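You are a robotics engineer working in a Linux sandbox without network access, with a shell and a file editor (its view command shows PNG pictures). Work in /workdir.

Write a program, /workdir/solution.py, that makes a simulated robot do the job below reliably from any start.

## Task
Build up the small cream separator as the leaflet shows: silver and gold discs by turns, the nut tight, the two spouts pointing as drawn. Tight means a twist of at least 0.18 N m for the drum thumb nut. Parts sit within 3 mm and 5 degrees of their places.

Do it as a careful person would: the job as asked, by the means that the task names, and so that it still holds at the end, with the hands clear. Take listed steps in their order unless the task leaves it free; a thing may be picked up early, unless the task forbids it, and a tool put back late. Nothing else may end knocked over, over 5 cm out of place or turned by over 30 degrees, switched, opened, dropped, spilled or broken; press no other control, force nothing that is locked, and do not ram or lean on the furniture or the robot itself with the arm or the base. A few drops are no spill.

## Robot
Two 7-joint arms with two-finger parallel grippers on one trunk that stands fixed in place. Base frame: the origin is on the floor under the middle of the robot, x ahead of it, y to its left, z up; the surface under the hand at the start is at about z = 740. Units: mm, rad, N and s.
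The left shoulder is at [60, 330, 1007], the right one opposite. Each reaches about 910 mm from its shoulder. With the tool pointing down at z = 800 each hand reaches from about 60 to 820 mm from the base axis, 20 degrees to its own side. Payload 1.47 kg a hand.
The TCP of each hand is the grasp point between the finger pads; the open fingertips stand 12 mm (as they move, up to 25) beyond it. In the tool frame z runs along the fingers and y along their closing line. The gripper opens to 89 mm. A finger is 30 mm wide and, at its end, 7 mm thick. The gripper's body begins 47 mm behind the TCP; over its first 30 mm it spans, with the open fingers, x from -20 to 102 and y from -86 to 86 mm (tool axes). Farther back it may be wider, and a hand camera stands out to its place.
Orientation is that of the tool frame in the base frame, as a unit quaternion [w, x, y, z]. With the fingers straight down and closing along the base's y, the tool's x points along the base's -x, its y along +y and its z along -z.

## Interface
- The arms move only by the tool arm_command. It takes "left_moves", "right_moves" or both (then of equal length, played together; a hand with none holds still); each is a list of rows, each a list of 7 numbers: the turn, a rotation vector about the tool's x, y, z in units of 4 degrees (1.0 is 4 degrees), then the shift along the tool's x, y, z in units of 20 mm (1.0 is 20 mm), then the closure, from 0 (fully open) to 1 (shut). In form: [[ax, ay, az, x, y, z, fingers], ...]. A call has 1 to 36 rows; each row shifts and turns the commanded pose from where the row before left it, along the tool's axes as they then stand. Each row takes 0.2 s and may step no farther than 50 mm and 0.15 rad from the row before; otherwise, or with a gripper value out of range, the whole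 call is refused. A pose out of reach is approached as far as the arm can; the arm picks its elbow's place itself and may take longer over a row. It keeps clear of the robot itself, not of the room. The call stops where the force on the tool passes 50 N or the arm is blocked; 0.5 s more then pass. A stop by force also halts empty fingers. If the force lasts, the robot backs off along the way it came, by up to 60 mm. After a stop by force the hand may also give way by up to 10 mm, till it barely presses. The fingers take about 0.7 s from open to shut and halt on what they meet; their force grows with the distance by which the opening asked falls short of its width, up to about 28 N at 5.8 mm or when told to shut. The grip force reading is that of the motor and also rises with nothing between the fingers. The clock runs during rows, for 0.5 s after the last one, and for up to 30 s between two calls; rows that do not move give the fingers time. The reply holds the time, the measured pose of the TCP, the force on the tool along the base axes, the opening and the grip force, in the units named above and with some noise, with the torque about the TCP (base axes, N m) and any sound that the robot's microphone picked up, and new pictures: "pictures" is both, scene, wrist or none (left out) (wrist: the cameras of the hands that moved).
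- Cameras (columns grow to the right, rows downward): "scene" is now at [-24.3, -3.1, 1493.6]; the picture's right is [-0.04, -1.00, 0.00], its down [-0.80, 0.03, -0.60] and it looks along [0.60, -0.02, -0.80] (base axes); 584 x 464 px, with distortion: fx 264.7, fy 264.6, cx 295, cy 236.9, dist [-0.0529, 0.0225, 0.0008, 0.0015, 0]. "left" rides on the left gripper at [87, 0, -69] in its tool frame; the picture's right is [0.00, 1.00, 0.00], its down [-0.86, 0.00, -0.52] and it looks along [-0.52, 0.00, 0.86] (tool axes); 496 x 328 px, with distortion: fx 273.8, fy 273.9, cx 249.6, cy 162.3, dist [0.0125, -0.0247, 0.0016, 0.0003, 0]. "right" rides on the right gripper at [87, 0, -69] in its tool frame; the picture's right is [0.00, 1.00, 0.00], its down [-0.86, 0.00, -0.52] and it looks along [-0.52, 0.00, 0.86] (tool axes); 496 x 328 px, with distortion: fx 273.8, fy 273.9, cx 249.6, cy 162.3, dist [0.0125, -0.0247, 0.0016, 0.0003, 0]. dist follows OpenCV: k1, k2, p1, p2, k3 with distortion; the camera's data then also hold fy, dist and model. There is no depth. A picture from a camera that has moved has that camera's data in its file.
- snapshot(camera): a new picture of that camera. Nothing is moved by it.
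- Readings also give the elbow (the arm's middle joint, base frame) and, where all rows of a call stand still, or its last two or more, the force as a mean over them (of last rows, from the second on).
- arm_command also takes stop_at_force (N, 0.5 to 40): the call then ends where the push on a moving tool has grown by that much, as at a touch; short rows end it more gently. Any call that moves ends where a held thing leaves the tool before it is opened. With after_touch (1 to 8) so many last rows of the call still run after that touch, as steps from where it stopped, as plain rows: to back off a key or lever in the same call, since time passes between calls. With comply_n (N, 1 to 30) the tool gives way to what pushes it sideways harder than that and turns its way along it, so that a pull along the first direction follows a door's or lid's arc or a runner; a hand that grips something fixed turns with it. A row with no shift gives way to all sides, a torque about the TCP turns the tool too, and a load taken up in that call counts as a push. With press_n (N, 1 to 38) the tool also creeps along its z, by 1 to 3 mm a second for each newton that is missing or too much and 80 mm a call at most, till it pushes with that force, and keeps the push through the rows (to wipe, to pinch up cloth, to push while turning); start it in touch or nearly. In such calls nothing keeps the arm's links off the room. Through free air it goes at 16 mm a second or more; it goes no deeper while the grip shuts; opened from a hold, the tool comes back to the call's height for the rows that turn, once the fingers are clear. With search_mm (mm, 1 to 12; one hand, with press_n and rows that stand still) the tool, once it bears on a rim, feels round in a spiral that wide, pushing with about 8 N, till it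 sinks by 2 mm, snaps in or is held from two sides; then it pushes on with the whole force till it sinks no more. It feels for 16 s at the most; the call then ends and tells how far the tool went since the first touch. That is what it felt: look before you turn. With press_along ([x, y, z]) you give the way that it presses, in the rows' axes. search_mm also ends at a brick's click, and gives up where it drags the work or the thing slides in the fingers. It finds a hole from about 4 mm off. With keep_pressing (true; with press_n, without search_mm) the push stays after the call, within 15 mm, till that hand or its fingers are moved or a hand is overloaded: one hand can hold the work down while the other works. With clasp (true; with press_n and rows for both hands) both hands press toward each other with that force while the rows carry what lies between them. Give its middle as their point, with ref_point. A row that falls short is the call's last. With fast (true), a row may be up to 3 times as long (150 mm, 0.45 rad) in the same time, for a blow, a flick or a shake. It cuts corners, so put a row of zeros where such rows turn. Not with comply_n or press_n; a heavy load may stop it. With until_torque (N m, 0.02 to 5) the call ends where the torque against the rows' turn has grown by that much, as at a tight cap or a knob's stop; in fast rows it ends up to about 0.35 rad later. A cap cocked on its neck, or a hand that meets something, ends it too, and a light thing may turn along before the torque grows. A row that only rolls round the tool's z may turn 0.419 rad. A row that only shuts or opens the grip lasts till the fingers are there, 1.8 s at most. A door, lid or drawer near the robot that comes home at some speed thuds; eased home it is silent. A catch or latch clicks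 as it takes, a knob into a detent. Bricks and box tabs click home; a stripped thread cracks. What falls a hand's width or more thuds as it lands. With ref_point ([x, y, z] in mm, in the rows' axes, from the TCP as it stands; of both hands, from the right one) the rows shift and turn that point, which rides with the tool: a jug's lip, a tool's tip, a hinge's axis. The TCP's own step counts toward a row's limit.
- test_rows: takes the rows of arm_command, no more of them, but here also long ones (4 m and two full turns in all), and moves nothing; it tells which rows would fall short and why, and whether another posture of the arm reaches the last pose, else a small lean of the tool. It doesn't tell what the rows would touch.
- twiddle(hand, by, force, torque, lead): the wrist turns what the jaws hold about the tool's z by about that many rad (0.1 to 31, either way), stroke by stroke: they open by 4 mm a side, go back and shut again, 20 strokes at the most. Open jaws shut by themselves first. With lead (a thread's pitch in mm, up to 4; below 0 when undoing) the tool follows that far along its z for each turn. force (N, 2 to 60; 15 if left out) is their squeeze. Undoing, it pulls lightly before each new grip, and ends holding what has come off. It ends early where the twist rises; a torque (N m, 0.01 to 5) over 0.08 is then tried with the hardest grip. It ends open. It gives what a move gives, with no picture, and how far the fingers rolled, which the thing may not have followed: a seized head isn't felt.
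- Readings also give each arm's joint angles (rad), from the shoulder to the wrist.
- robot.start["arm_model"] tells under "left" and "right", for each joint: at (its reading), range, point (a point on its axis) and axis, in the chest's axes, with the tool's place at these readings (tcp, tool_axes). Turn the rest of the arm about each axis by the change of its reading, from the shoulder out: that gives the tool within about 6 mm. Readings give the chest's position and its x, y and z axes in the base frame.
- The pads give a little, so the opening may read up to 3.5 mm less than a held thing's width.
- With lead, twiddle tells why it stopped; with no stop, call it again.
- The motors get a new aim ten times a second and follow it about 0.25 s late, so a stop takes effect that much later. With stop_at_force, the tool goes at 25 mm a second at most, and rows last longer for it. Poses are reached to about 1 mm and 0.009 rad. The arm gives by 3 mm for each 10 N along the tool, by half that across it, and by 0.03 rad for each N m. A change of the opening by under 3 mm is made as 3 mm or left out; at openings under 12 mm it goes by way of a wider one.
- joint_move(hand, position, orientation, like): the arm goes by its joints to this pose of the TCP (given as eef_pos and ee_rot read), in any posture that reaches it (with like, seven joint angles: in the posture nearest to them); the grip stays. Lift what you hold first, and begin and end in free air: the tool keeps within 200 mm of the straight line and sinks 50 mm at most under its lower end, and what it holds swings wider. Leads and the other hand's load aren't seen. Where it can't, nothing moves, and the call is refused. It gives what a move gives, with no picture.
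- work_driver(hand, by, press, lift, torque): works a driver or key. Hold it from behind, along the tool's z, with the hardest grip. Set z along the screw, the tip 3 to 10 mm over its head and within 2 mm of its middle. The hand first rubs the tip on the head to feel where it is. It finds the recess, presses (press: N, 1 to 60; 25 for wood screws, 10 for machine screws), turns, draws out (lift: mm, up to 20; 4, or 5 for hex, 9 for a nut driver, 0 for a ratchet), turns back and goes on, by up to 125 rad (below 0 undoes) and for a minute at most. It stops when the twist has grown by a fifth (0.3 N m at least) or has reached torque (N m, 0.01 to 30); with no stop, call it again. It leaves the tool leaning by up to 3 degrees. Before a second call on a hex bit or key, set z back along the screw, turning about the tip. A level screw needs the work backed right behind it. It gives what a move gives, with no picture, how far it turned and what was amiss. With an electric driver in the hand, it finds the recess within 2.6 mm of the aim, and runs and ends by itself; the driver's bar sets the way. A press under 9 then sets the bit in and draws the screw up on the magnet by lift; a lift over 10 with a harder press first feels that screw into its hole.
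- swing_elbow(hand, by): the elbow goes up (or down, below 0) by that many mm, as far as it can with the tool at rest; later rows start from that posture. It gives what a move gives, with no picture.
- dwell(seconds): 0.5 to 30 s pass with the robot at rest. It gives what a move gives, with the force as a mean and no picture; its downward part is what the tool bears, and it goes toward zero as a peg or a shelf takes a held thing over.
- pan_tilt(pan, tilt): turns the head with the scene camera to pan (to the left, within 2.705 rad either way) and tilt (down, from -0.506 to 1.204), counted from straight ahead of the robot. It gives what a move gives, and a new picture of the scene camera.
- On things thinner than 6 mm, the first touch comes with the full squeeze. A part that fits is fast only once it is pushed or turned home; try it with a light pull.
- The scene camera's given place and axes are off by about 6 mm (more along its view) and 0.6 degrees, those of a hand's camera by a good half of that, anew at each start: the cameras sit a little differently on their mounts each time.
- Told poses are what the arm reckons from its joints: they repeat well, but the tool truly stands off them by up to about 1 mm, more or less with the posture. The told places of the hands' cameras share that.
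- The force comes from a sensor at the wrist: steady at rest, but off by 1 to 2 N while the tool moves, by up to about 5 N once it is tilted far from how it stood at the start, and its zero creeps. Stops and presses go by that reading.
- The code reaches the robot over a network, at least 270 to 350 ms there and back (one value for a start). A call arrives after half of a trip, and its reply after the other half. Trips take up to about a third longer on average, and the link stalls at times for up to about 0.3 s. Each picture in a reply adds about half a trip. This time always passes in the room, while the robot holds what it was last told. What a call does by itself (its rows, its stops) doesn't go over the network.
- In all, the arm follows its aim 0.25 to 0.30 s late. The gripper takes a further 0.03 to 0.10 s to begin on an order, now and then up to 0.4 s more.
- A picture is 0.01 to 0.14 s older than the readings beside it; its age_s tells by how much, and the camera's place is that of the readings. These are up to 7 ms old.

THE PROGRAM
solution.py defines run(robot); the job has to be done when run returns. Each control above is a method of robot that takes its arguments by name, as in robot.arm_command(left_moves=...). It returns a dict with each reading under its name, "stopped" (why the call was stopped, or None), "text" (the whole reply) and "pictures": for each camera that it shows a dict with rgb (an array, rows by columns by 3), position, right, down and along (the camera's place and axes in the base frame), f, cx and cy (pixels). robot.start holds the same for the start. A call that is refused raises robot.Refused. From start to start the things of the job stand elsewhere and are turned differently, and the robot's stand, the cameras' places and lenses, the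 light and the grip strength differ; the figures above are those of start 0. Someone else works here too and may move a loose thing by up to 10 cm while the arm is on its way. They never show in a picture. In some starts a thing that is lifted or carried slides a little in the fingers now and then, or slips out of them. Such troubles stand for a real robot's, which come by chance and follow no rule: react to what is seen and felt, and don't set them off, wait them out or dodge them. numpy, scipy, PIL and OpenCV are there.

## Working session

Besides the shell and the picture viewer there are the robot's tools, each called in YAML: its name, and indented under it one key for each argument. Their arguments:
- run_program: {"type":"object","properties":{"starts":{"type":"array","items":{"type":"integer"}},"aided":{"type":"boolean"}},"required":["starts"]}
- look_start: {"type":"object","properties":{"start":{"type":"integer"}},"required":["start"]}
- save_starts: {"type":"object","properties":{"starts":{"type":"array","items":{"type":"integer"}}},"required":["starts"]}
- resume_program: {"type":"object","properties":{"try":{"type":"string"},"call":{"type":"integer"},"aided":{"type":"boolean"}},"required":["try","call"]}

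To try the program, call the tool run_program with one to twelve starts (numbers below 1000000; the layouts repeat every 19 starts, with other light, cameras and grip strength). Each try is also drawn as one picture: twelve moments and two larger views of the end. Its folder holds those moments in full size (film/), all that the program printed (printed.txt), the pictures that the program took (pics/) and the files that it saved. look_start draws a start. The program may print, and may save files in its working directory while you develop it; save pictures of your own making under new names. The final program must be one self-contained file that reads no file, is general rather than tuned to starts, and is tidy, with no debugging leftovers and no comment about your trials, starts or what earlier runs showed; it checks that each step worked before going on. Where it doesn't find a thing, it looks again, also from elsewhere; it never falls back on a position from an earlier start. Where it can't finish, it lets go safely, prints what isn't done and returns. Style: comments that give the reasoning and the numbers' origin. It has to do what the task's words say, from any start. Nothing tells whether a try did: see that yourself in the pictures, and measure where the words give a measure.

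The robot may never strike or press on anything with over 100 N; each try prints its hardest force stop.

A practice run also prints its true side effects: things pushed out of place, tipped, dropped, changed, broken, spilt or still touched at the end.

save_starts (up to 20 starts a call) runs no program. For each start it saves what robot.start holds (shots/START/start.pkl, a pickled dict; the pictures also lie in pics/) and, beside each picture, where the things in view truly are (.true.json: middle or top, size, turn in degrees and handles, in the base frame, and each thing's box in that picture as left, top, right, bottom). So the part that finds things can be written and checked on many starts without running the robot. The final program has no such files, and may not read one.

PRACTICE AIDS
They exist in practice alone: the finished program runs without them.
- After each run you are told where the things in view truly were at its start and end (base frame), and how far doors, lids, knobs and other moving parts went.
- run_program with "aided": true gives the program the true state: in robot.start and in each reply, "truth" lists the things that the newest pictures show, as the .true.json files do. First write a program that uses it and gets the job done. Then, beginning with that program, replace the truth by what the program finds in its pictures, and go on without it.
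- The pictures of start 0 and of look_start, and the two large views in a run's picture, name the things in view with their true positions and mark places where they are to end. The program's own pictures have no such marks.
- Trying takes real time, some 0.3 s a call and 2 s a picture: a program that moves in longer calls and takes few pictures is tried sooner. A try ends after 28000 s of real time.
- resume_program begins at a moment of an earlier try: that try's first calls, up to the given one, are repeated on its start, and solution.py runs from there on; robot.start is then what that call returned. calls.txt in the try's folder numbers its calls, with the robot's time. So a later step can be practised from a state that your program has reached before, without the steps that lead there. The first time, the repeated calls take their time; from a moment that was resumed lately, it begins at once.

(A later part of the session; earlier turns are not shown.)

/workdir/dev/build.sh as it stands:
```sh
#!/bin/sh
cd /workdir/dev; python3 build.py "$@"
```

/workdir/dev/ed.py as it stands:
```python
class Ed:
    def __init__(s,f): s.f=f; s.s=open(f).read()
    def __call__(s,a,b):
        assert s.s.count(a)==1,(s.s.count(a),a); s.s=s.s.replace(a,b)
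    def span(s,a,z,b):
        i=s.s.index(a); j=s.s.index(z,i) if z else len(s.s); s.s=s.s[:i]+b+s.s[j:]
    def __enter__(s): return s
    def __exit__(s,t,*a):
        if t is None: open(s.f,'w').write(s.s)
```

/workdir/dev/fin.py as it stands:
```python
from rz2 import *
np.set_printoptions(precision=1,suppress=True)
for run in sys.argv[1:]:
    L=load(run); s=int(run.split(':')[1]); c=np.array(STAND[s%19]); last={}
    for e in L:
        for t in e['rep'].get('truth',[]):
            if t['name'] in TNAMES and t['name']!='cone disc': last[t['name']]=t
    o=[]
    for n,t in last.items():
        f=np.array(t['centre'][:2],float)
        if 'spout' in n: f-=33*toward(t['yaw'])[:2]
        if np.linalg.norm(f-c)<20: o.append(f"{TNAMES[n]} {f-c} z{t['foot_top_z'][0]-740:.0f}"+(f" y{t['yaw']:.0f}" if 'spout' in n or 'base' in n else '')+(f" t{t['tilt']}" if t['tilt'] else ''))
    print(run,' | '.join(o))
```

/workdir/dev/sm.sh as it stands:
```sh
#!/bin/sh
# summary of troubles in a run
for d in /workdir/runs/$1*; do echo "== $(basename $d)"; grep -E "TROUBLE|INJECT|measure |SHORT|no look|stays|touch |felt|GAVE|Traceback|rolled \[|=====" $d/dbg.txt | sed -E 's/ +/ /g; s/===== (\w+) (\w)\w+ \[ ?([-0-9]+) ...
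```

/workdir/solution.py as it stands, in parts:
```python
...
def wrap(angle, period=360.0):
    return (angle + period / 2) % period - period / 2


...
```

```bash
cd /workdir; sed -n 1660,2060p solution.py
```

```text
        if hand.wound_up():
            self.park(hand)
        hand.opening = transfer.grip.opening
        view = self.go(hand, raised(transfer.pick, LOOK_RISE))
        planned, seen = body.foot.copy(), self.confirm(view, body)
        self.check_neighbours(view, body)
        self.follow_trough(view, seen)
        if isinstance(transfer.grip, Pinch):
            body.foot += (seen.middle() - body.middle()) * [1, 1, 0]
            return transfer.pick + np.r_[body.foot - planned, 0, 0, 0], UP
        body.foot, body.axes, body.yaw = np.r_[seen.foot[:2], planned[2]], seen.axes, seen.yaw
        if abs(body.foot[2] - PEG_SHOULDER) < 1 and body.tip_angle() < 1:
            self.room.note_peg(body.foot)
        tip = Rotation.align_vectors([seen.axes[:, 2]], [UP])[0].as_matrix()
        point = body.foot + tip @ (transfer.pick[:3] - planned)
        return pose_of(point, tip @ tool_axes(transfer.pick), transfer.pick[3]), seen.axes[:, 2]

    def come_down(self, transfer, pose, way_up):
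        """Bring the open fingers round the part, ready to stop at a touch, and see that it is still there."""
        hand, body = transfer.hand, transfer.body
        hand.must_move(pose + np.r_[(LOOK_RISE - 10) * way_up, 0, 0, 0], settle=0)
        if not hand.move(pose, step=4, stop_at_force=7, pictures="wrist") and hand.aim[2] > pose[2] + 3:
            self.lose(body)
            raise Trouble(f"the fingers met something over the {NAMES[body.kind]}")
        if transfer.grip is FLAT_GRIP:
            # Feel for the table, and bear on it with about 4 N so that both fingertips lie on it.
            hand.move(raised(pose, -8), step=1, stop_at_force=4)
            hand.move(raised(hand.aim, -2), step=1, pictures="wrist")
        # In the hand's shade colours fade, so only the edges tell whether the part is still there.
        view, blockers = hand.view(), self.neighbours(body)
        merit = locate(view, body, grid(3, 1), STANDING, blockers).merit
        if merit < 0.3 < visible_outline(view, body, blockers)[3]:
            self.lose(body)
            raise Trouble(f"the {NAMES[body.kind]} has gone from under the hand")

    def grasp(self, transfer):
        """Take the part, and learn where it sits in the hand. False if that has to be tried anew."""
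        hand, body, grip = transfer.hand, transfer.body, transfer.grip
        pose, way_up = self.aim_at(transfer)
        self.come_down(transfer, pose, way_up)
        # The full squeeze comes at 6 mm under the width; asking for less would only shoot a slipping part away.
        hand.set_opening(grip.width - 8, pictures="wrist")
        view = hand.view()
        if grip is FLAT_GRIP and not self.comes_up(hand, pose):
            return False
        if abs(hand.gap() - grip.width) > (2.5 if grip.aside else 4.5):
            self.lose(body)
            raise Trouble(f"the {NAMES[body.kind]} is not between the fingers")
        # The pads have centred the part and its height is still known, so this picture also tells its swell.
        # A wide part's size tells its height better than the arm does.
        shifts = grid(5, 1)[abs(grid(5, 1) @ tool_axes(pose)[:, 1]) < 1.2]
        spread = (1, 1, 1.5 if body.shape.wide else 0.02, FIXED, FIXED, 0.3)
        seen = locate(view, body, shifts, spread, self.neighbours(body))
        if body.kind in TROUGHS:
            # The wall has flats; settling on one, the pads swing the spout about themselves by up to 4 degrees.
            seen.yaw += wrap(bearing(seen.foot - view.tool[:3]) - bearing(body.foot - view.tool[:3]))
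        hand.hold(seen if seen.merit > 0.45 and isinstance(grip, Grip) else body, view.tool)
        hand.load.merit = max(seen.merit, 0.5)
        hand.transfer, transfer.pick = transfer, pose
        self.room.loose.remove(body)
        return True

    def comes_up(self, hand, pose):
        """Whether a flat disc follows the fingers by 10 mm; if not, they let go.

        Its rim is 1.5 mm high and has twelve flats, which can't be seen. It holds
        only across them (54.1 mm), not across the corners (56 mm). Fingers that
        slide up the cone mostly turn it onto its flats; if not, they were at a corner.
        """
        gap = hand.gap()
        if 53 < gap < 54.6 and hand.move(raised(pose, 10), step=1.5) and hand.gap() > 53:
            return True
        self.slid_up = gap < 54.6 and not self.slid_up
        self.room.rim_turn += 0 if self.slid_up else 6 if 54.6 < gap < 55.35 else 15
        self.release(hand)
        return False

    @staticmethod
    def follow_trough(view, body):
        """Update a spout's direction if the picture shows its trough plainly."""
        yaw = trough_direction(view, body) if body.kind in TROUGHS else None
        if yaw is not None and abs(wrap(yaw - body.yaw)) < 20:
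            body.yaw = yaw

    def check_load(self, hand):
        """Find the held part anew in the hand's picture, judging by how well it matched when it was taken.

        A wide part shows its place to 0.5 mm. For the others, a change under 1.4 mm
        and 2 degrees, or one that matches hardly better, is taken for noise.
        """
        name, wide, view = NAMES[hand.load.kind], hand.load.shape.wide, hand.view()
        if not hand.holding():
            raise Trouble(f"the {name} slipped out of the fingers")
        expected, axes = hand.carried(view.tool), tool_axes(view.tool)
        pivot = (view.tool[:3] + (finger_reach(hand.gap()) - 6) * axes[:, 2] - expected.foot) @ expected.axes[:, 2]
        seen, usual, expected.merit = None, hand.load.merit, match(view, expected)
        # A slide along the line of sight hardly shows, so a far fit has to be clearly better than the near one.
        for reach, swing in ((1.5, 0), (10, 0), (10, 6), (10, -6), (10, 12), (10, -12), (10, 20), (10, -20)):
            guess = expected.shifted(np.r_[0, 0, 0, np.radians(swing) * axes[:, 1] @ expected.axes[:, :2]], pivot)
            shifts = grid(reach, min(reach / 3, 1)) @ axes[:, [0, 2, 1]].T
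            found = locate(view, guess, shifts, (2, 2, 2, 0.03, 0.03, 0.3) if wide else (1, 1, 1, 0.04, 0.04, FIXED),
                           pivot=pivot)
            seen = found if seen is None or found.merit > seen.merit + 0.08 else seen
            if seen.merit > 0.8 * usual:
                break
        slide, tipped = np.linalg.norm(seen.foot - expected.foot), np.linalg.norm(seen.axes[:, 2] - expected.axes[:, 2])
        if seen.merit < 0.45 * usual:
            raise Trouble(f"the {name} has shifted in the fingers")
        plain = wide or seen.merit > expected.merit + 0.15 and (slide > 1.4 or np.degrees(tipped) > 2)
        body = seen if plain and seen.merit > 0.6 * usual else expected
        self.follow_trough(view, body)
        hand.hold(body, view.tool)
        hand.load.merit = max(usual, seen.merit) if wide else usual

    @staticmethod
    def placing(hand, target, heading):
        """The tool pose, near this heading, that stands the held part upright at the target."""
        if target.yaw is not None:
            heading += wrap(target.yaw - hand.load.yaw - heading, PERIODS[target.kind])
        pose = np.r_[0, 0, 0, heading, hand.aim[4:]]
        upright = Rotation.align_vectors([UP], [hand.carried(pose).axes[:, 2]])[0].as_matrix()
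        pose = pose_of(pose[:3], upright @ tool_axes(pose), heading)
        pose[:3] = target.foot - hand.carried(pose).foot
        return pose

    @staticmethod
    def lower(hand, pose, beyond):
        """Go straight down to `beyond` mm under a pose, or until the part rests. Returns how far short of it that was.

        A stop comes 0.25 s late, which at 7.5 mm a second adds about 6 N.
        """
        if hand.aim[2] > pose[2] + 16 and not hand.move(np.r_[hand.aim[:2], pose[2] + 15, hand.aim[3:]],
                                                        step=2.5, stop_at_force=4, settle=0):
            return hand.aim[2] - pose[2]
        hand.move(np.r_[hand.aim[:2], pose[2] - beyond, hand.aim[3:]], step=1.5, stop_at_force=4)
        return hand.pose()[2] - pose[2]

    def set_down(self, hand, target, heading, lift):
        """Bring the held part over the target and lower it; if it lands on a rim, look again and find the way in."""
        allowed, beyond = LANDINGS.get(target.kind if self.room.off_axis(target.foot) < 20 else None, LANDINGS[None])
        # Feeling round under pressure would drag the loose rings aside, so over them other places are tried from above.
        on_rings = target.shape.wide or target.kind == "float"
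        asides = [0 * UP] * 2 + (RING_TRIES if on_rings else [0 * UP])
        self.go(hand, raised(self.placing(hand, target, heading), lift))
        self.check_load(hand)
        for attempt, aside in enumerate(asides):
            hand.must_move(raised(self.placing(hand, target, heading), lift - 14), step=7, pictures="wrist")
            self.check_load(hand)
            pose = self.placing(hand, target, heading)
            hand.must_move(pose + np.r_[aside + (lift - 16) * UP, 0, 0, 0])
            short = self.lower(hand, pose, beyond)
            if short <= allowed and aside.any():
                # The rings below stood aside; drawing this part past the middle by their play brings them back.
                middle = raised(pose, short + 1)
                hand.move(middle - np.r_[1.7 * unit(aside), 0, 0, 0], middle, step=1, stop_at_force=12)
                short = self.lower(hand, pose, beyond)
            elif short > allowed and attempt > 0 and not on_rings and hand.holding():
                down = -tool_axes(hand.aim)[2]
                hand.command(np.array([hand.aim] * 3), press_n=8, search_mm=4, press_along=down.tolist())
                short = self.lower(hand, pose, beyond)
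            if not hand.holding():
                raise Trouble(f"the {NAMES[target.kind]} slipped out of the fingers")
            if short <= allowed:
                return
            hand.must_move(np.r_[hand.aim[:2], pose[2] + max(lift - 14, short + 6), hand.aim[3:]], step=6, settle=0)
        raise Trouble(f"the {NAMES[target.kind]} does not go down into its place")

    def lift(self, hand):
        hand.must_move(raised(hand.aim, 30), step=10, pictures="wrist")
        self.check_load(hand)

    @staticmethod
    def release(hand):
        """Open by 6 mm a side and rise until the fingertips are clear."""
        hand.load = None
        hand.set_opening(hand.gap() + 12)
        hand.move(raised(hand.aim, 40), step=10)

    def tighten(self, hand, target):
        """Run the nut down its 2 mm thread until the twist has twice risen to TIGHT with the nut on the hood."""
        hand.load, grip, firm = None, GRIPS["nut"], 0
        for _ in range(10):
            reply = self.link.call("twiddle", hand=hand.name, by=10.0, force=15, torque=TIGHT, lead=2.0)
            hand.aim, hand.opening = hand.pose(), grip.width + 12
            view = hand.view()
            nut = locate(view, target, np.arange(-3.0, 14)[:, None] * UP, (0.3, 0.3, 3, 0.02, 0.02, 0.1))
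            if nut.merit < 0.5 or colouring(view, nut) < 0.5:
                raise Trouble("the nut has left the stem")
            resisted = "torque" in (reply["stopped"] or "")
            if resisted and nut.foot[2] > target.foot[2] + 4.5:
                # A nut that binds this high has started askew: back it off by a turn.
                self.link.call("twiddle", hand=hand.name, by=-6.0, force=15, lead=-2.0)
                hand.aim, resisted = hand.pose(), False
            firm = firm + 1 if resisted else 0
            # The tool wanders by a few mm, so it is centred anew, high enough to follow 10 rad (3.2 mm) of thread.
            hand.must_move(grip.poses(target.foot + 2 * UP, hand.aim[3:4], 0, 0)[0], step=3)
            if firm == 2:
                # Tightening has driven the drum to the end of its play; bring it back square with the spindle.
                hand.set_opening(grip.width - 8)
                hand.move(hand.aim + [0, 0, 0, SOCKET_PLAY, 0, 0])
                self.nut_tight = True
                return
        raise Trouble("the nut does not come tight")

    @staticmethod
    def fit_wide(view, target):
        """The best fit of a wide part near its place, and how far it is from there."""
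        shifts = (grid(7, 1) + HEIGHTS[:, None]).reshape(-1, 3)
        seen = locate(view, target, shifts, (1, 1, 2, 0.02, 0.02, 0.3))
        # With one side of its 8 mm skirt left on the rim, it stands 4 mm high and is tipped by about 0.11 rad.
        for tip in 0.11 * toward(np.arange(0.0, 360, 45)) if seen.merit < 0.75 else ():
            cocked = locate(view, target.shifted(np.r_[4 * UP, tip[:2]]), grid(7, 1), (2, 2, 2, 0.04, 0.04, 0.3))
            seen = cocked if cocked.merit > seen.merit + 0.05 else seen
        return seen, seen.foot - target.foot

    def fit_small(self, view, target, rims):
        """The same for a small part. Its size tells its distance poorly, so it is held to the axis of the top rim."""
        stem = self.room.stack[1:2] if target.kind in ON_PEGS else []
        rim = Body(rims[-1].kind, np.r_[target.foot[:2], rims[-1].foot[2]])
        guess = target.shifted(np.r_[locate(view, rim, grid(5, 1), STANDING, [target]).foot - rim.foot, 0, 0])
        play = 0.3 if target.kind == "float" else 0.03
        spread = (play, play, 3, 0.02, 0.02, 0.3)
        seen = locate(view, guess, HEIGHTS, spread, rims + stem)
        if target.kind == "silver" and len(self.room.stack) == 2:
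            # The bare drum base has a silver cone of its own, so that has to match worse than the disc does.
            bare = Body("base", np.r_[guess.foot[:2], stem[0].foot[2]])
            seen.merit *= locate(view, bare, HEIGHTS, spread, rims).merit < max(seen.merit, 0.7)
        return seen, seen.foot - guess.foot

    def sits_right(self, view, target):
        """Whether a picture shows the part in its place, and the best fit of it there if it shows at all."""
        rims = [body for body in self.room.stack if body.shape.wide]
        seen, miss = self.fit_wide(view, target) if target.shape.wide else self.fit_small(view, target, rims)
        colour = colouring(view, seen, rims)
        # Glare dims a disc's edges, but its colour differs from that of the one under it.
        shown = colour > 0.5 and seen.merit > (0.4 if target.kind in ON_PEGS and colour > 0.85 else 0.55)
        # A picture tells a small part's height only to 3 mm or so; a disc that stands high also holds up the hood.
        high = 3 if target.shape.wide else 6 if target.kind in ON_PEGS else 4.5
        # The task allows 3 mm and 5 degrees; the angles keep a margin for the fit's error.
        right = shown and np.hypot(*miss[:2]) < 3 and miss[2] < high and seen.tip_angle() < 3.5
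        if target.kind in TROUGHS:
            seen.yaw = trough_direction(view, seen)
            shown = shown and seen.yaw is not None
            right = right and shown and abs(wrap(seen.yaw - target.yaw)) < 3
        return right and (target.kind != "nut" or self.nut_tight), seen if shown else None

    def inspect(self, hand, kind, seat):
        """Whether the part sits in its place; it then joins the stack. Seen astray there, it is loose again."""
        target, astray = self.target(hand, kind, seat), []
        point = target.at(target.shape.height) + (45 * toward(target.yaw) if kind in TROUGHS else 0)
        # The fingers hide a trough from some sides.
        for swing in (0, 80, -80, 120, -120, 40, -40) if kind in TROUGHS else (0, 80, -80):
            self.room.stack.append(target)
            try:
                view = self.look_at(hand, point, 190, 31 if kind in TROUGHS else 0, swing)
            finally:
                self.room.stack.pop()
            right, seen = self.sits_right(view, target) if view else (False, None)
            if right:
                self.room.stack.append(target)
                self.bearer = None
                return True
            astray += [seen] if seen else []
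        if astray:
            self.room.loose.append(max(astray, key=lambda body: body.merit))
        else:
            self.hints.append(target.foot)
            self.fallen.add(kind)
            self.bearer = None
        return False

    def install(self, kind, seat):
        """One step of the leaflet. After a trouble it goes on from what it finds."""
        # A part that was let go over the stand may have come to rest in its place.
        if self.bearer and kind in self.missing() and self.inspect(self.bearer, kind, seat):
            return
        for _ in range(12):
            self.search()
            transfer = self.plan(kind, seat)
            try:
                if not self.grasp(transfer):
                    continue
                if isinstance(transfer.grip, Pinch):
                    self.stand_up(transfer)
                elif self.room.off_axis(transfer.target.foot) > 20:
                    self.put_on_table(transfer)
                else:
                    self.put_on_stand(transfer, seat)
                    return
            except Trouble:
                self.room.failed += [transfer.pick, transfer.place]
                raise
        raise Trouble(f"the {NAMES[kind]} does not come to stand where a hand can take it")

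    def put_on_stand(self, transfer, seat):
        hand, kind = transfer.hand, transfer.body.kind
        target = self.target(hand, kind, transfer.target.foot[2] - self.room.stack[0].foot[2])
        threaded = kind == "nut" and self.room.off_axis(transfer.body.foot) < 4
        if not threaded:
            self.lift(hand)
        self.bearer, self.room.latest = hand, Body(kind, target.foot + 15 * UP, yaw=target.yaw)
        if not threaded:
            self.set_down(hand, target, transfer.place[3], transfer.lift)
        if kind == "nut":
            self.tighten(hand, target)
        self.release(hand)
        if not self.inspect(hand, kind, seat):
            raise Trouble(f"the {NAMES[kind]} does not sit right")

    def put_on_table(self, transfer):
        hand, target = transfer.hand, transfer.target
        self.lift(hand)
        self.set_down(hand, target, transfer.place[3], transfer.lift)
        body = hand.carried(hand.pose())
        self.room.loose.append(Body(body.kind, np.r_[body.foot[:2], target.foot[2]], yaw=body.yaw))
        self.release(hand)

    def stand_up(self, transfer):
        """Swing a pinched part over and lower it. Where it then comes to rest has to be seen."""
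        hand, place, arc = transfer.hand, transfer.place, np.zeros((1, 6))
        body = hand.carried(place)
        if transfer.grip.rolls and ROLLED < body.tip_angle() < 100:
            # The middle swings round the edge that stands on the table, as far down as the hand may go.
            radius, height = transfer.grip.width / 2, body.at(transfer.grip.height)[2] - TABLE
            tips = np.linspace(np.radians(body.tip_angle()), np.arcsin(np.clip(height / radius, 0.6, 0.9)), 16)[:, None]
            arc = radius * (np.sin(tips) * UP - np.cos(tips) * toward(bearing(body.axes[:, 2])))
            arc = np.c_[arc, 0 * arc]
            place = np.r_[(place + arc[0] - arc[-1])[:2], place[2] + arc[0, 2] - height, place[3:]]
        hand.must_move(raised(hand.aim, transfer.lift), step=10, pictures="wrist")
        self.go(hand, raised(place, transfer.lift))
        self.lower(hand, place, 3 * transfer.grip.rolls)
        if len(arc) > 1:
            # 3 mm lower, the edge bears on the table with some 10 N and does not slide.
            hand.move(*raised(hand.aim + arc - arc[0], -3), stop_at_force=28, pictures="wrist")
        self.hints = [transfer.target.foot]
        self.fallen.add(body.kind)
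        self.release(hand)

    def let_go(self, hand):
        """Put a held part back where it came from, or failing that straight down, and open the fingers."""
        if hand.holding():
            pose = hand.transfer.pick
            if not isinstance(hand.transfer.grip, Pinch):
                pose = self.placing(hand, Body(hand.load.kind, hand.transfer.body.foot), pose[3])
            try:
                self.go(hand, raised(pose, 45))
            except Trouble:
                pose = raised(hand.aim, TABLE + 4 - hand.carried(hand.aim).lowest())
            self.lower(hand, pose, 2)
        self.hints.append(hand.aim[:3])
        self.fallen.add(hand.load.kind)
        if self.room.off_axis(hand.aim) > 150:
            self.bearer = None
        self.release(hand)

    def recover(self):
        """Empty the hands, and take both home into an easy posture."""
        for hand in self.hands if self.room.stack else []:
            try:
                if hand.load:
                    self.let_go(hand)
                elif not hand.at_home():
                    self.release(hand)
                self.park(hand)
                hand.unwind()
            except Trouble as trouble:
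                print(f"While clearing the hands: {trouble}.")

    def persist(self, action, *arguments):
        """Try an action until it works; whether it did."""
        for _ in range(TRIES):
            try:
                action(*arguments)
                return True
            except (Trouble, ValueError, cv2.error) as trouble:
                # The last two come from a picture in which nothing can be fitted; that too calls for a new look.
                print(f"Trouble: {trouble}.")
                self.recover()
        return False


def run(robot):
    job = Job(robot)
    if job.persist(job.find_stand) and job.persist(job.survey):
        for kind, seat in STEPS:
            if not job.persist(job.install, kind, seat):
                break
        job.persist(lambda: [job.park(hand) for hand in job.hands])
    left = job.wanted() if job.room.stack else [kind for kind, _ in STEPS]
    print("Not done: " + ", ".join(NAMES[kind] for kind in left) + "." if left else "The separator is built up.")
```

```bash
cd /workdir/dev; cp ../solution.py /tmp/final_v1.py; mkdir -p bak4; cp p*_*.py bak4/; ./build.sh; timeout 500 python3 dry.py 0 4; cat hook.py | head -120
```

```text
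0 bas:l30/0.1 sil:l55/0.2 gol:l55/0.1 sil:l55/0.1 gol:l55/0.2 sil:l55/0.1 top:l55/0.1 hoo:l30/0.1 nut:l30/0.1 mil:r30/0.1 cre:r55/0.1 cha:r30/0.1 flo:r30/0.1 tan:l30/0.1 6s
4 bas:l30/0.1 sil:r55/0.1 gol:r55/0.1 sil:r55/0.2 gol:r55/0.2 sil:r55/0.1 top:r55/0.1 hoo:r130/0.1 nut:r30S/0.0>[640. -60.] nut:r90/0.1 mil:r55/0.1 cre:r55/0.1 cha:r55/0.2 flo:r30/0.1 tan:l30/0.1 7s


# ---- development wrapper ----
import pickle, traceback, time, random
LOG = []
TAG = [""]
DBG = open("dbg.txt", "w")
STATES = {}
JOB = []
INJECT = 0.0
STATE = None
PREP = []
#CONFIG
class Spy:
    def __init__(s, robot):
        s._r = robot; s.start = robot.start; s.Refused = robot.Refused; s.n = 0; s.done = set()
        s.rnd = random.Random(str(robot.start["right_eef_pos"]) + str(INJECT))
    def __getattr__(s, name):
        def f(**k):
            slip = False
            if INJECT and name == "arm_command" and TAG[0] == "hover":
                key = [a for a in k if a.endswith("_moves")][0]; job = JOB[0]; hand = job.hands[key[0] == "r"]
                if hand.load and len(job.room.stack) not in s.done:
                    s.done.add(len(job.room.stack))
                    if s.rnd.random() < INJECT:
                        rows = [list(r) for r in k[key][:s.rnd.randint(2, min(len(k[key]), 16))]]
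                        rows[-1][6] = max(0, 1 - (hand.gap() + 8) / 89); slip = True
                        k = {key: rows}; dbg("INJECT", hand.load.kind, len(rows))
            r = getattr(s._r, name)(**k); s.n += 1
            if slip:
                r = dict(r); r["stopped"] = "injected slip"; hand.opening = 89 * (1 - rows[-1][6])
            rec = {a: b for a, b in r.items() if a != "pictures"}
            rec["pictures"] = {c: {a: (cv2.imencode(".png", b)[1] if a == "rgb" else b) for a, b in p.items()} for c, p in (r.get("pictures") or {}).items()}
            LOG.append(dict(n=s.n, call=name, args=k, rep=rec, tag=TAG[0]))
            if "out of reach" in r["text"]:
                dbg("  SHORT", [l[:230] for l in r["text"].split("\n") if "out of reach" in l])
            odd = [l for l in r["text"].split("\n") if not l.startswith(("left", "right", "chest", "head pan", "time_s", "fingers rolled", "strokes", "picture", "taken")) and "as much as was asked" not in l]
            if odd: dbg("  TEXT", name, [l[:200] for l in odd])
            return r
        return f
def dbg(*a):
    print(f"[{len(LOG)}]", *[np.round(v, 2) if isinstance(v, (np.ndarray, float, np.floating)) else v for v in a], file=DBG, flush=True)
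np.set_printoptions(suppress=True, linewidth=200)
def _b(b): return (b.kind, b.foot.tolist(), np.array(b.axes).tolist(), None if b.yaw is None else float(b.yaw))
def dump(job):
    r = job.room; L = lambda v: [np.array(x).tolist() for x in v]
    return dict(mounts=L(h.mount for h in job.hands), centres=L(job.centres[h] for h in job.hands), stack=[_b(b) for b in r.stack], loose=[_b(b) for b in r.loose],
                pegs=L(r.pegs), leaflet=L(r.leaflet), ground=L(job.ground), hints=L(job.hints), fallen=sorted(job.fallen), tight=job.nut_tight,
                bearer=job.bearer and job.bearer.name, start={k: job.link.robot.start[k] for k in ("chest position", "chest axes", "arm_model")},
                last={k: v for k, v in job.link.last.items() if k.startswith(("left_", "right_"))}, opening=[h.opening for h in job.hands])
def restore(robot, s):
    robot.start = {**s["last"], **robot.start, **s["start"]}
    job = Job(robot); r = job.room; A = lambda v: [np.array(x) for x in v]; B = lambda v: [Body(k, f, np.array(a), y) for k, f, a, y in v]
    for h, m, c, o in zip(job.hands, A(s["mounts"]), A(s["centres"]), s["opening"]): h.mount = m; job.centres[h] = c; h.opening = o
    r.stack, r.loose, r.pegs, r.leaflet, job.fallen = B(s["stack"]), B(s["loose"]), A(s["pegs"]), tuple(A(s["leaflet"])), set(s["fallen"]) if isinstance(s.get("fallen"), list) else set()
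    job.ground, job.hints, job.nut_tight = A(s["ground"]), A(s["hints"]), s["tight"]
    job.bearer = {h.name: h for h in job.hands}.get(s["bearer"])
    return job
_install, _init = Job.install, Job.__init__
def install(self, kind, seat):
    STATES[len(LOG)] = dump(self); _install(self, kind, seat)
def init(self, robot):
    _init(self, robot); JOB[:] = [self]
Job.install, Job.__init__ = install, init
_run = run
Grip.rolls = False
def prep(job, kind, lean, end, up, nth=0):
    """take a part with this lean, and let it go with the lean `end` at a free place"""
    body = [b for b in job.room.loose if b.kind == kind and b.tip_angle() < 1 and (kind not in ON_PEGS or b.foot[2] > 750)][nth]; grip = GRIPS[kind]; best = (np.inf,)
    P = job.room.free_places(body, job.ground, body.shape.radius + 45)[:60]
    for hand in job.hands:
        picks = grip.poses(body.foot, hand.outward(body.foot) + np.arange(-140.0, 141, 10), lean, 1)
        a = pose_costs(job.room, hand, picks, 65, grip.opening, [body], 1)
        spots = np.array([(*p[:2], TABLE + up, hand.outward(p) + t, end, 0) for p in P for t in range(-135, 136, 15)])
        b = pose_costs(job.room, hand, spots, 60, grip.opening, [Body(kind, P[0])], 3)
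        best = min(best, (a.min() + b.min(), hand, picks[a.argmin()], spots[b.argmin()]), key=lambda v: v[0])
    if len(best) < 2: dbg("no prep"); return
    _, hand, pick, spot = best
    t = Transfer(hand, grip, body, pick, Body(kind, np.r_[spot[:2], TABLE]), spot, 60, 0)
    job.grasp(t); job.stand_up(t); job.search()
_pts = Job.plan_to_stand
def pts(self, body, seat, least):
    t = _pts(self, body, seat, least)
    if t and PREP and t.grip is FLAT_GRIP: t.cost -= 1000
    return t
Job.plan_to_stand = pts
def _dev(robot):
    if STATE: job = restore(robot, STATE)
    else:
        job = Job(robot); job.persist(job.find_stand); job.persist(job.survey)
    if STATE: job.fallen.update(job.missing())
    for item in PREP: job.persist(prep, job, *item)
    for kind, seat in STEPS[len(job.room.stack) - 1:][:COUNT]:
        if not job.persist(job.install, kind, seat):
            dbg("GAVE UP", kind); print("gave up", kind)
            if kind not in ("silver", "gold", "top", "nut", "float"): break
            job.room.stack.append(job.target(None, kind, seat))
            while True:
                try: job.missing(); break
                except ValueError: job.room.loose.remove([b for b in job.room.loose if b.kind == kind][-1])
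def run(robot):
    global print
    try:
        if INJECT:
            import builtins
            print = lambda *a, **k: builtins.print(*a, **k) if k or not a[0].startswith("Trouble") else None
        (_dev if INJECT or STATE or PREP else _run)(Spy(robot))
    except Exception:
        dbg(traceback.format_exc()); print(traceback.format_exc()[-200:])
    finally:
        pickle.dump(LOG, open("log.pkl", "wb")); pickle.dump(STATES, open("states.pkl", "wb"))
        print("calls", len(LOG), "cpu", round(time.process_time(), 1))
```

run_program:
  starts: [22,26,42,19]
  aided: true

```text
start 22: the program ran to its end; ended at 918 s after 242 calls; force stops 0; side effects: none; picture: runs/032_start22/film.png
truly, at the start (base frame, mm): drum base middle [524.0, -147.0, 779.0], turned -25.0 degrees; cone disc middle [581.0, 196.0, 771.0], turned -87.0 degrees; cone disc middle [488.0, 279.0, 771.0], turned -87.0 degrees; cone disc middle [497.0, 103.0, 771.0], turned -87.0 degrees; cone disc middle [585.0, 108.0, 771.0], turned -87.0 degrees; cone disc middle [493.0, 191.0, 771.0], turned -87.0 degrees; top disc middle [576.0, 283.0, 775.0], turned -87.0 degrees; drum hood middle [486.0, -253.0, 770.0], turned 71.0 degrees; milk spout middle [511.0, -396.0, 759.0], turned -180.0 degrees; cream spout middle [730.0, -329.0, 759.0], turned -160.0 degrees; float chamber middle [489.0, -544.0, 762.0], turned 171.0 degrees; float middle [784.0, -461.0, 752.0], turned -84.0 degrees; milk tank middle [908.0, 171.0, 794.0], turned 68.0 degrees; drum thumb nut middle [546.0, -26.0, 746.0], turned -127.0 degrees; peg board middle [537.0, 193.0, 760.0], turned -87.0 degrees
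truly, at the end (base frame, mm): milk spout middle [628.0, -76.0, 863.0], turned 133.0 degrees; cream spout middle [627.0, -122.0, 893.0], turned -136.0 degrees; float chamber middle [650.0, -100.0, 926.0], turned -143.0 degrees; milk tank middle [650.0, -101.0, 995.0], turned 72.0 degrees
truly, parts that move: separator stand crank turns from 0 (shut) to 360 (open) degrees: 0 at the start, 0 to 0 on the way, 0 at the end
The separator is built up.
calls 242 cpu 45.6

start 26: the program ran to its end; ended at 1111 s after 297 calls; force stops 0; side effects: none; picture: runs/032_start26/film.png
truly, at the start (base frame, mm): drum base middle [455.0, 27.0, 779.0], turned -25.0 degrees; cone disc middle [596.0, 250.0, 771.0], turned -98.0 degrees; cone disc middle [521.0, 350.0, 771.0], turned -98.0 degrees; cone disc middle [497.0, 175.0, 771.0], turned -98.0 degrees; cone disc middle [584.0, 163.0, 771.0], turned -98.0 degrees; cone disc middle [509.0, 262.0, 771.0], turned -98.0 degrees; top disc middle [608.0, 338.0, 775.0], turned -98.0 degrees; drum hood middle [474.0, -125.0, 770.0], turned -48.0 degrees; milk spout middle [511.0, -291.0, 759.0], turned -104.0 degrees; cream spout middle [714.0, -236.0, 759.0], turned -94.0 degrees; float chamber middle [459.0, -501.0, 762.0], turned 144.0 degrees; float middle [619.0, -446.0, 752.0], turned -145.0 degrees; milk tank middle [778.0, -13.0, 794.0], turned 27.0 degrees; drum thumb nut middle [576.0, 1.0, 746.0], turned 107.0 degrees; peg board middle [553.0, 256.0, 760.0], turned -98.0 degrees
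truly, at the end (base frame, mm): drum base middle [600.0, -100.0, 874.0], turned -1.0 degrees; cone disc middle [600.0, -100.0, 864.0], turned -114.0 degrees; cone disc middle [600.0, -100.0, 869.0], turned -93.0 degrees; cone disc middle [599.0, -99.0, 854.0], turned -124.0 degrees; cone disc middle [599.0, -100.0, 874.0], turned -143.0 degrees; top disc middle [599.0, -100.0, 883.0], turned -113.0 degrees; drum hood middle [599.0, -100.0, 873.0], turned -52.0 degrees; milk spout middle [578.0, -77.0, 863.0], turned 135.0 degrees; cream spout middle [578.0, -124.0, 893.0], turned -135.0 degrees; float chamber middle [600.0, -100.0, 926.0], turned -177.0 degrees; milk tank middle [599.0, -100.0, 995.0], turned 30.0 degrees; drum thumb nut middle [600.0, -100.0, 910.0], turned -167.0 degrees
truly, parts that move: separator stand crank turns from 0 (shut) to 360 (open) degrees: 0 at the start, 0 to 0 on the way, 0 at the end
Trouble: the left hand stopped short (stopped in row 17 (left hand): the held thing left the tool; the commanded pose is now the measured one).
Trouble: the right hand stopped short (stopped in row 11 (right hand): the held thing left the tool; the commanded pose is now the measured one).
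The separator is built up.
calls 297 cpu 82.1

start 42: the program ran to its end; ended at 989 s after 279 calls; force stops 0; side effects: none; picture: runs/032_start42/film.png
truly, at the start (base frame, mm): drum base middle [722.0, 67.0, 779.0], turned 114.0 degrees; cone disc middle [477.0, 66.0, 771.0], turned -89.0 degrees; cone disc middle [388.0, 153.0, 771.0], turned -89.0 degrees; cone disc middle [390.0, -23.0, 771.0], turned -89.0 degrees; cone disc middle [478.0, -22.0, 771.0], turned -89.0 degrees; cone disc middle [389.0, 65.0, 771.0], turned -89.0 degrees; top disc middle [476.0, 154.0, 775.0], turned -89.0 degrees; drum hood middle [447.0, -172.0, 770.0], turned 50.0 degrees; milk spout middle [404.0, -371.0, 759.0], turned -89.0 degrees; cream spout middle [632.0, -340.0, 759.0], turned 18.0 degrees; float chamber middle [427.0, -589.0, 762.0], turned 78.0 degrees; float middle [652.0, -488.0, 752.0], turned -1.0 degrees; milk tank middle [689.0, 247.0, 794.0], turned -167.0 degrees; drum thumb nut middle [767.0, -49.0, 746.0], turned -103.0 degrees; peg board middle [433.0, 66.0, 760.0], turned -89.0 degrees; separator stand crank middle [652.0, -150.0, 781.0], turned to 0.0 degrees (shut 0.0, open 360.0)
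truly, at the end (base frame, mm): milk spout middle [528.0, -126.0, 863.0], turned 133.0 degrees; cream spout middle [528.0, -173.0, 893.0], turned -136.0 degrees; float chamber middle [551.0, -150.0, 926.0], turned 124.0 degrees; milk tank middle [550.0, -151.0, 995.0], turned -173.0 degrees
truly, parts that move: separator stand crank turns from 0 (shut) to 360 (open) degrees: 0 at the start, 0 to 0 on the way, 0 at the end
Trouble: the cream spout does not sit right.
Trouble: the milk tank is not where it was.
The separator is built up.
calls 279 cpu 48.9

start 19: the program ran to its end; ended at 841 s after 234 calls; force stops 0; side effects: none; picture: runs/032_start19/film.png
truly, at the start (base frame, mm): drum base middle [410.0, 112.0, 779.0], turned 74.0 degrees; cone disc middle [485.0, 314.0, 771.0], turned -110.0 degrees; cone disc middle [431.0, 426.0, 771.0], turned -110.0 degrees; cone disc middle [372.0, 261.0, 771.0], turned -110.0 degrees; cone disc middle [455.0, 231.0, 771.0], turned -110.0 degrees; cone disc middle [402.0, 343.0, 771.0], turned -110.0 degrees; top disc middle [514.0, 396.0, 775.0], turned -110.0 degrees; drum hood middle [409.0, -40.0, 770.0], turned -78.0 degrees; milk spout middle [408.0, -219.0, 759.0], turned -87.0 degrees; cream spout middle [589.0, -114.0, 760.0], turned 176.0 degrees; float chamber middle [492.0, -398.0, 762.0], turned -10.0 degrees; float middle [641.0, -352.0, 752.0], turned 78.0 degrees; milk tank middle [798.0, 233.0, 794.0], turned 46.0 degrees; drum thumb nut middle [525.0, 149.0, 746.0], turned -61.0 degrees; peg board middle [443.0, 328.0, 760.0], turned -110.0 degrees; separator stand crank middle [652.0, 0.0, 781.0], turned to 0.0 degrees (shut 0.0, open 360.0)
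truly, at the end (base frame, mm): milk spout middle [528.0, 24.0, 863.0], turned 135.0 degrees; cream spout middle [527.0, -23.0, 893.0], turned -134.0 degrees; float chamber middle [550.0, 0.0, 926.0], turned 31.0 degrees; milk tank middle [550.0, 0.0, 995.0], turned 19.0 degrees; peg board middle [443.0, 328.0, 760.0], turned -110.0 degrees
truly, parts that move: separator stand crank turns from 0 (shut) to 360 (open) degrees: 0 at the start, 0 to 0 on the way, 0 at the end
Trouble: the milk spout has gone from under the hand.
The separator is built up.
calls 234 cpu 42.5
```

```bash
cd /workdir/dev; ./sm.sh 032; python3 fin.py 32:22 32:26 32:42 32:19; grep -n -i -E "thud|click|sound|crack" ../runs/032_start26/dbg.txt | head
```

```text
== 032_start19
[157] =milk:r(375,-139)
[161] !! milk spout has gone from under the hand 
[167] =milk:r(392,-185)
== 032_start22
== 032_start26
[97] =silver:l(509,261)
[103] !! left hand SLIP 17
[116] measure silver [626.7 16.4 749.4] tip 177.8 low 0.7 0.7
[116] =silver:l(629,26)
[126] rolled [-1.2 -1. -1.1 -0.3 -0.4 0.0] 54.5 [-3.5 1.6 8.5] [39.9]
[132] measure silver [467.6 18.8 748.6] tip 0.3 low 0.1 0.9
[132] =silver:r(467,18)
[138] touch -4.6 -3.1 [-1.6 -0.9 3.9]
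[139] stays down 15.0
[141] =silver:r(465,19)
[146] touch -4.5 -3.0 [-1.5 -1.2 4.1]
[150] !! right hand SLIP 11
[161] measure silver [403.3 124.1 748.3] tip 0.3 low -0.0 0.8
[161] =silver:r(403,124)
[166] touch -4.2 -2.8 [-1. -1.6 3.8]
[177] =top:l(608,337)
== 032_start42
[190] =cream:r(566,-304)
[213] !! cream spout does not sit right 
[218] =cream:r(522,-102)
[258] =tank:l(690,248)
[260] !! milk tank is not where it was 
[266] =tank:l(608,227)
32:22 base [0. 0.] z95 y0 | top [0. 1.] z130 | hood [-1.  1.] z103 | milk [ 0.5 -0.1] z104 y133 | cream [0.7 0.9] z134 y-136 | chamber [0. 0.] z164 | float [ 0. -1.] z183 | tank [ 0. -1.] z201 | nut [0. 0.] z163
32:26 base [0. 0.] z95 y-1 | top [-1.  0.] z130 | hood [-1.  0.] z103 | milk [ 1.3 -0.3] z104 y135 | cream [ 1.3 -0.7] z134 y-135 | chamber [0. 0.] z164 | float [0. 0.] z183 | tank [-1.  0.] z201 | nut [0. 0.] z163
32:42 base [0. 0.] z95 y89 | top [0. 1.] z130 | hood [ 1. -1.] z103 | milk [ 0.5 -0.1] z104 y133 | cream [ 1.7 -0.1] z134 y-136 | chamber [1. 0.] z164 | float [ 0. -1.] z183 | tank [ 0. -1.] z201 | nut [0. 0.] z163
32:19 base [-1.  0.] z95 y90 | top [-1.  1.] z130 | hood [0. 0.] z103 | milk [1.3 0.7] z104 y135 | cream [-0.1  0.7] z134 y-134 | chamber [0. 0.] z164 | float [0. 0.] z183 | tank [0. 0.] z201 | nut [-1.  0.] z163
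77:[103]   TEXT arm_command ['heard: thud', 'stopped in row 17 (left hand): the held thing left the tool; the commanded pose is now the measured one']
108:[150]   TEXT arm_command ['heard: thud', 'stopped in row 11 (right hand): the held thing left the tool; the commanded pose is now the measured one']
```

```bash
cd /workdir/runs; sed -n '/\[157\]/,/\[172\]/p' 032_start19/dbg.txt | cut -c1-220; echo; sed -n '/\[190\]/,/\[235\]/p' 032_start42/dbg.txt | cut -c1-220
```

```text
[157] check nut [-0.   -0.    0.33] tip 0.65 0.93 1.0
[157] ===== milk right [ 375.87 -139.51  788.89   32.73    0.      0.  ] [ 601.99  -14.12  892.75 -105.77    0.      0.  ] -43.72
[159] look milk [ 1.54 -0.37 -0.45] 0.94 1.0
[159]   trough -0.25
[161] down 0.2 0.84
[161] TROUBLE the milk spout has gone from under the hand 
[166] search ['milk'] [ 406.77 -185.56  740.  ] 0
[167]   stock milk [ 371. -236.  740.] 0.95
[167] ===== milk right [ 392.04 -185.62  788.82  156.88    0.      0.  ] [568.86 -50.18 892.75  20.63   0.     0.  ] -43.45
[168] look milk [-0.17 -0.01 -0.62] 0.95 1.0
[168]   trough -0.25
[170] down 0.87 0.82
[171] gap 5.7 27.1 [-0.1 -0.2  0. ]
[171] shut [ 1.17  0.33 -1.15] 0.9 0.28
[172] held [-0.61 -0.11  0.77] tip 0.24 0.83 0.6 0.9 5.7

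[190] check milk [0.61 0.7  0.5 ] tip 0.16 0.94 1.0
[190]   trough 133.0
[190] ===== cream right [ 566.98 -304.97  788.82   38.13    0.      0.  ] [ 598.99 -172.98  922.46 -114.87    0.      0.  ] -41.13
[191] look cream [-0.56 -0.89 -0.77] 1.0 1.0
[193] down 0.89 0.89
[194] gap 6.0 27.3 [ 0.1  0.4 -0.3]
[194] shut [-0.49  1.29 -0.31] 0.5 0.11
[195] held [-0.95 -0.18  1.21] tip 0.12 0.83 0.39 0.5 6.0
[196] held [-1.62  0.97  0.66] tip 0.87 0.83 0.23 0.83 5.3
[197] held [0.25 0.27 0.31] tip 0.11 0.82 0.61 0.83 5.3
[200] placed -0.65 [0.4 0.3 0. ] 5.3 [0. 0. 0.]
[203] check cream [-0.16  0.   -0.06] tip 0.08 1.0 1.0
[203]   trough 114.0
[204] check cream [-0.26 -0.1  -0.01] tip 0.07 1.0 1.0
[204]   trough -131.0
[207] check cream [-0.01 -0.21  0.04] tip 0.21 1.0 1.0
[207]   trough -131.0
[209] check cream [-0.08 -0.33  0.1 ] tip 0.16 0.99 1.0
[209]   trough -131.25
[211] check cream [ 0.02 -0.13  0.19] tip 0.16 1.0 1.0
[211]   trough -131.0
[212] check cream [-0.29  0.   -0.02] tip 0.09 1.0 1.0
[212]   trough -131.0
[213] check cream [-0.31 -0.19 -0.24] tip 0.14 0.99 1.0
[213]   trough -131.25
[213] TROUBLE the cream spout does not sit right 
[218] ===== cream right [ 522.26 -102.55  921.99   30.23    0.      0.  ] [ 525.72 -101.44  922.46   26.23    0.      0.  ] -57.09
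[219] look cream [-0.29  0.34 -0.19] 0.98 1.0
[221] down 0.89 0.68
[222] gap 6.0 27.6 [ 0.2  0.2 -0.1]
[222] shut [ 1.92  0.63 -0.18] 0.93 0.2
[223] held [-0.34  0.23  0.82] tip 0.27 0.87 0.52 0.93 6.0
[224] held [-0.44  0.04  0.27] tip 0.17 0.82 0.64 0.93 6.0
[225] held [ 0.21 -0.35 -0.07] tip 0.06 0.82 0.72 0.93 6.0
[228] placed -0.77 [0.1 0.5 0.3] 6.0 [0. 0. 0.]
[231] check cream [ 1.07 -0.38 -0.09] tip 0.06 0.99 1.0
[231]   trough 125.0
[232] check cream [ 1.31 -0.52  0.39] tip 0.06 1.0 1.0
[232]   trough -136.0
[232] ===== chamber right [ 449.8  -538.    793.8   -25.01    0.      0.  ] [531.01 -99.17 957.46  20.16   0.     0.  ] -55.88
[233] look chamber [ 0.53 -0.54 -0.32] 1.0 0.96
[235] down 0.94 0.77
```

```bash
cd /workdir/dev; python3 lg.py 32:42 203-204 2 2; grep -h -A1 "check cream" ../runs/03[12]_*/dbg.txt | grep trough | awk '{print $3}' | sort -n | uniq -c | tr '\n' ';'; echo; grep -h -A1 "check milk" ../runs/03[12]_*/dbg.txt | grep trough | awk '{print $3}' | sort -n | uniq -c | tr '\n' ';'
```

```text
      2 -136.25;      2 -136.0;      2 -135.75;      1 -135.25;      1 -135.0;      4 -134.75;      2 -134.5;      1 -134.25;      1 -134.0;      2 -131.25;      4 -131.0;     11 None;      1 114.0;      1 125.0;      1 150.5;
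      1 132.75;      1 133.0;      2 133.75;      3 134.5;      3 134.75;      2 135.0;      3 135.25;      1 135.75;
```

View /workdir/tmp/a.png

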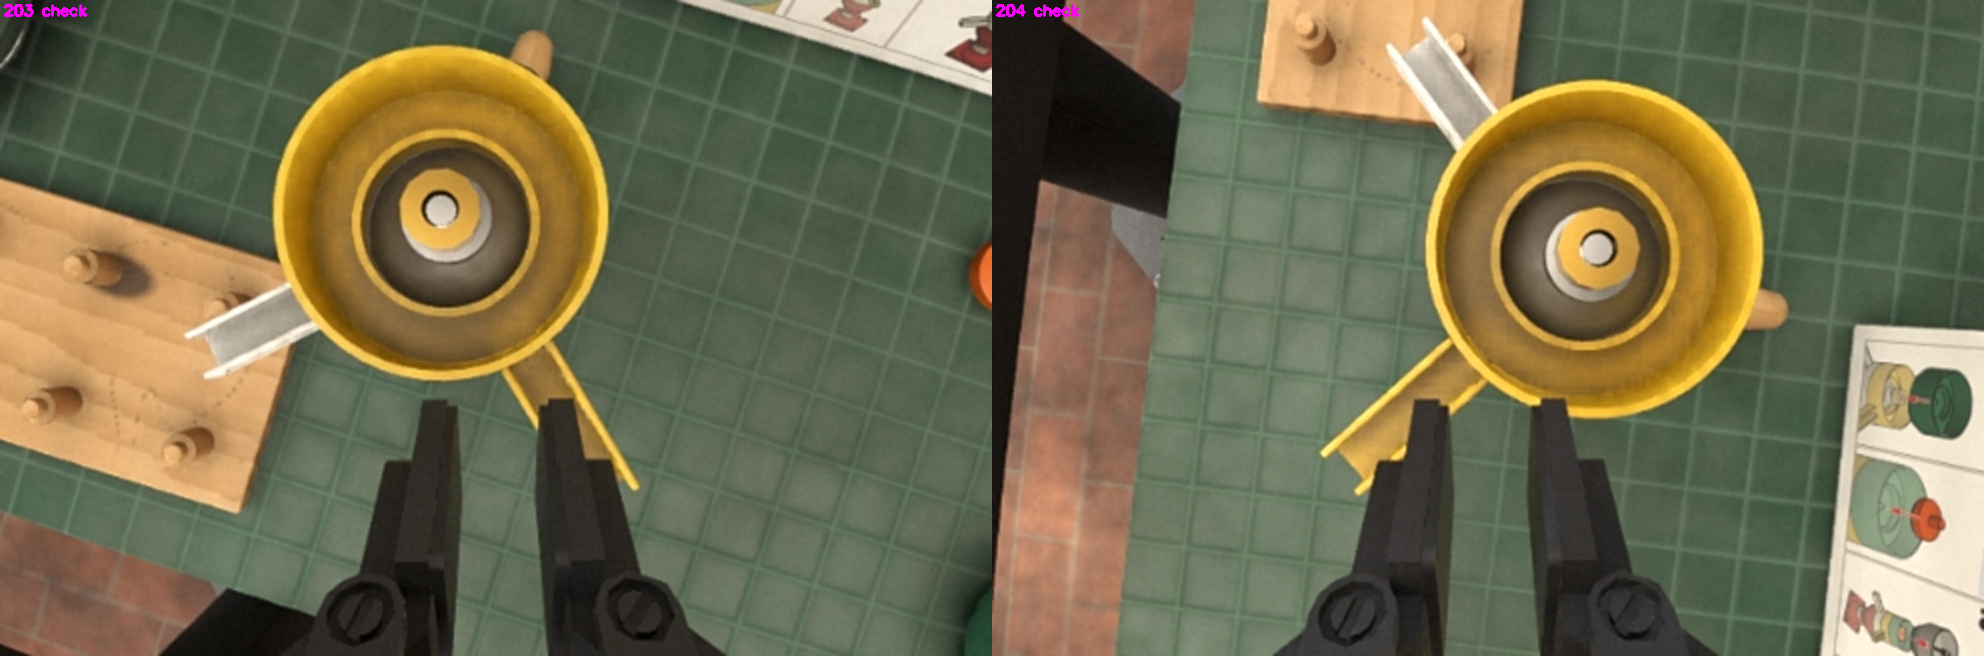

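```bash
cd /workdir/dev; cat > /tmp/e.py <<'EOF'
from ed import Ed
with Ed('p5_job.py') as r:
    r('''            self.room.loose.append(max(astray, key=lambda body: body.merit))
''','''            # The pegs' wood can pass for a trough in one picture, so the direction that most of them give counts.
            yaws = np.array([body.yaw or 0.0 for body in astray])
            votes = (abs(wrap(yaws[:, None] - yaws)) < 5).sum(1) + [body.merit for body in astray]
            self.room.loose.append(astray[votes.argmax()])
''')
EOF
PYTHONPATH=. python3 /tmp/e.py; ./build.sh; grep -n -A12 "if astray:" ../solution.py
```

```text
1963:        if astray:
1964-            # The pegs' wood can pass for a trough in one picture, so the direction that most of them give counts.
1965-            yaws = np.array([body.yaw or 0.0 for body in astray])
1966-            votes = (abs(wrap(yaws[:, None] - yaws)) < 5).sum(1) + [body.merit for body in astray]
1967-            self.room.loose.append(astray[votes.argmax()])
1968-        else:
1969-            self.hints.append(target.foot)
1970-            self.fallen.add(kind)
1971-            self.bearer = None
1972-        return False
1973-
1974-    def install(self, kind, seat):
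1975-        """One step of the leaflet. After a trouble it goes on from what it finds."""
```

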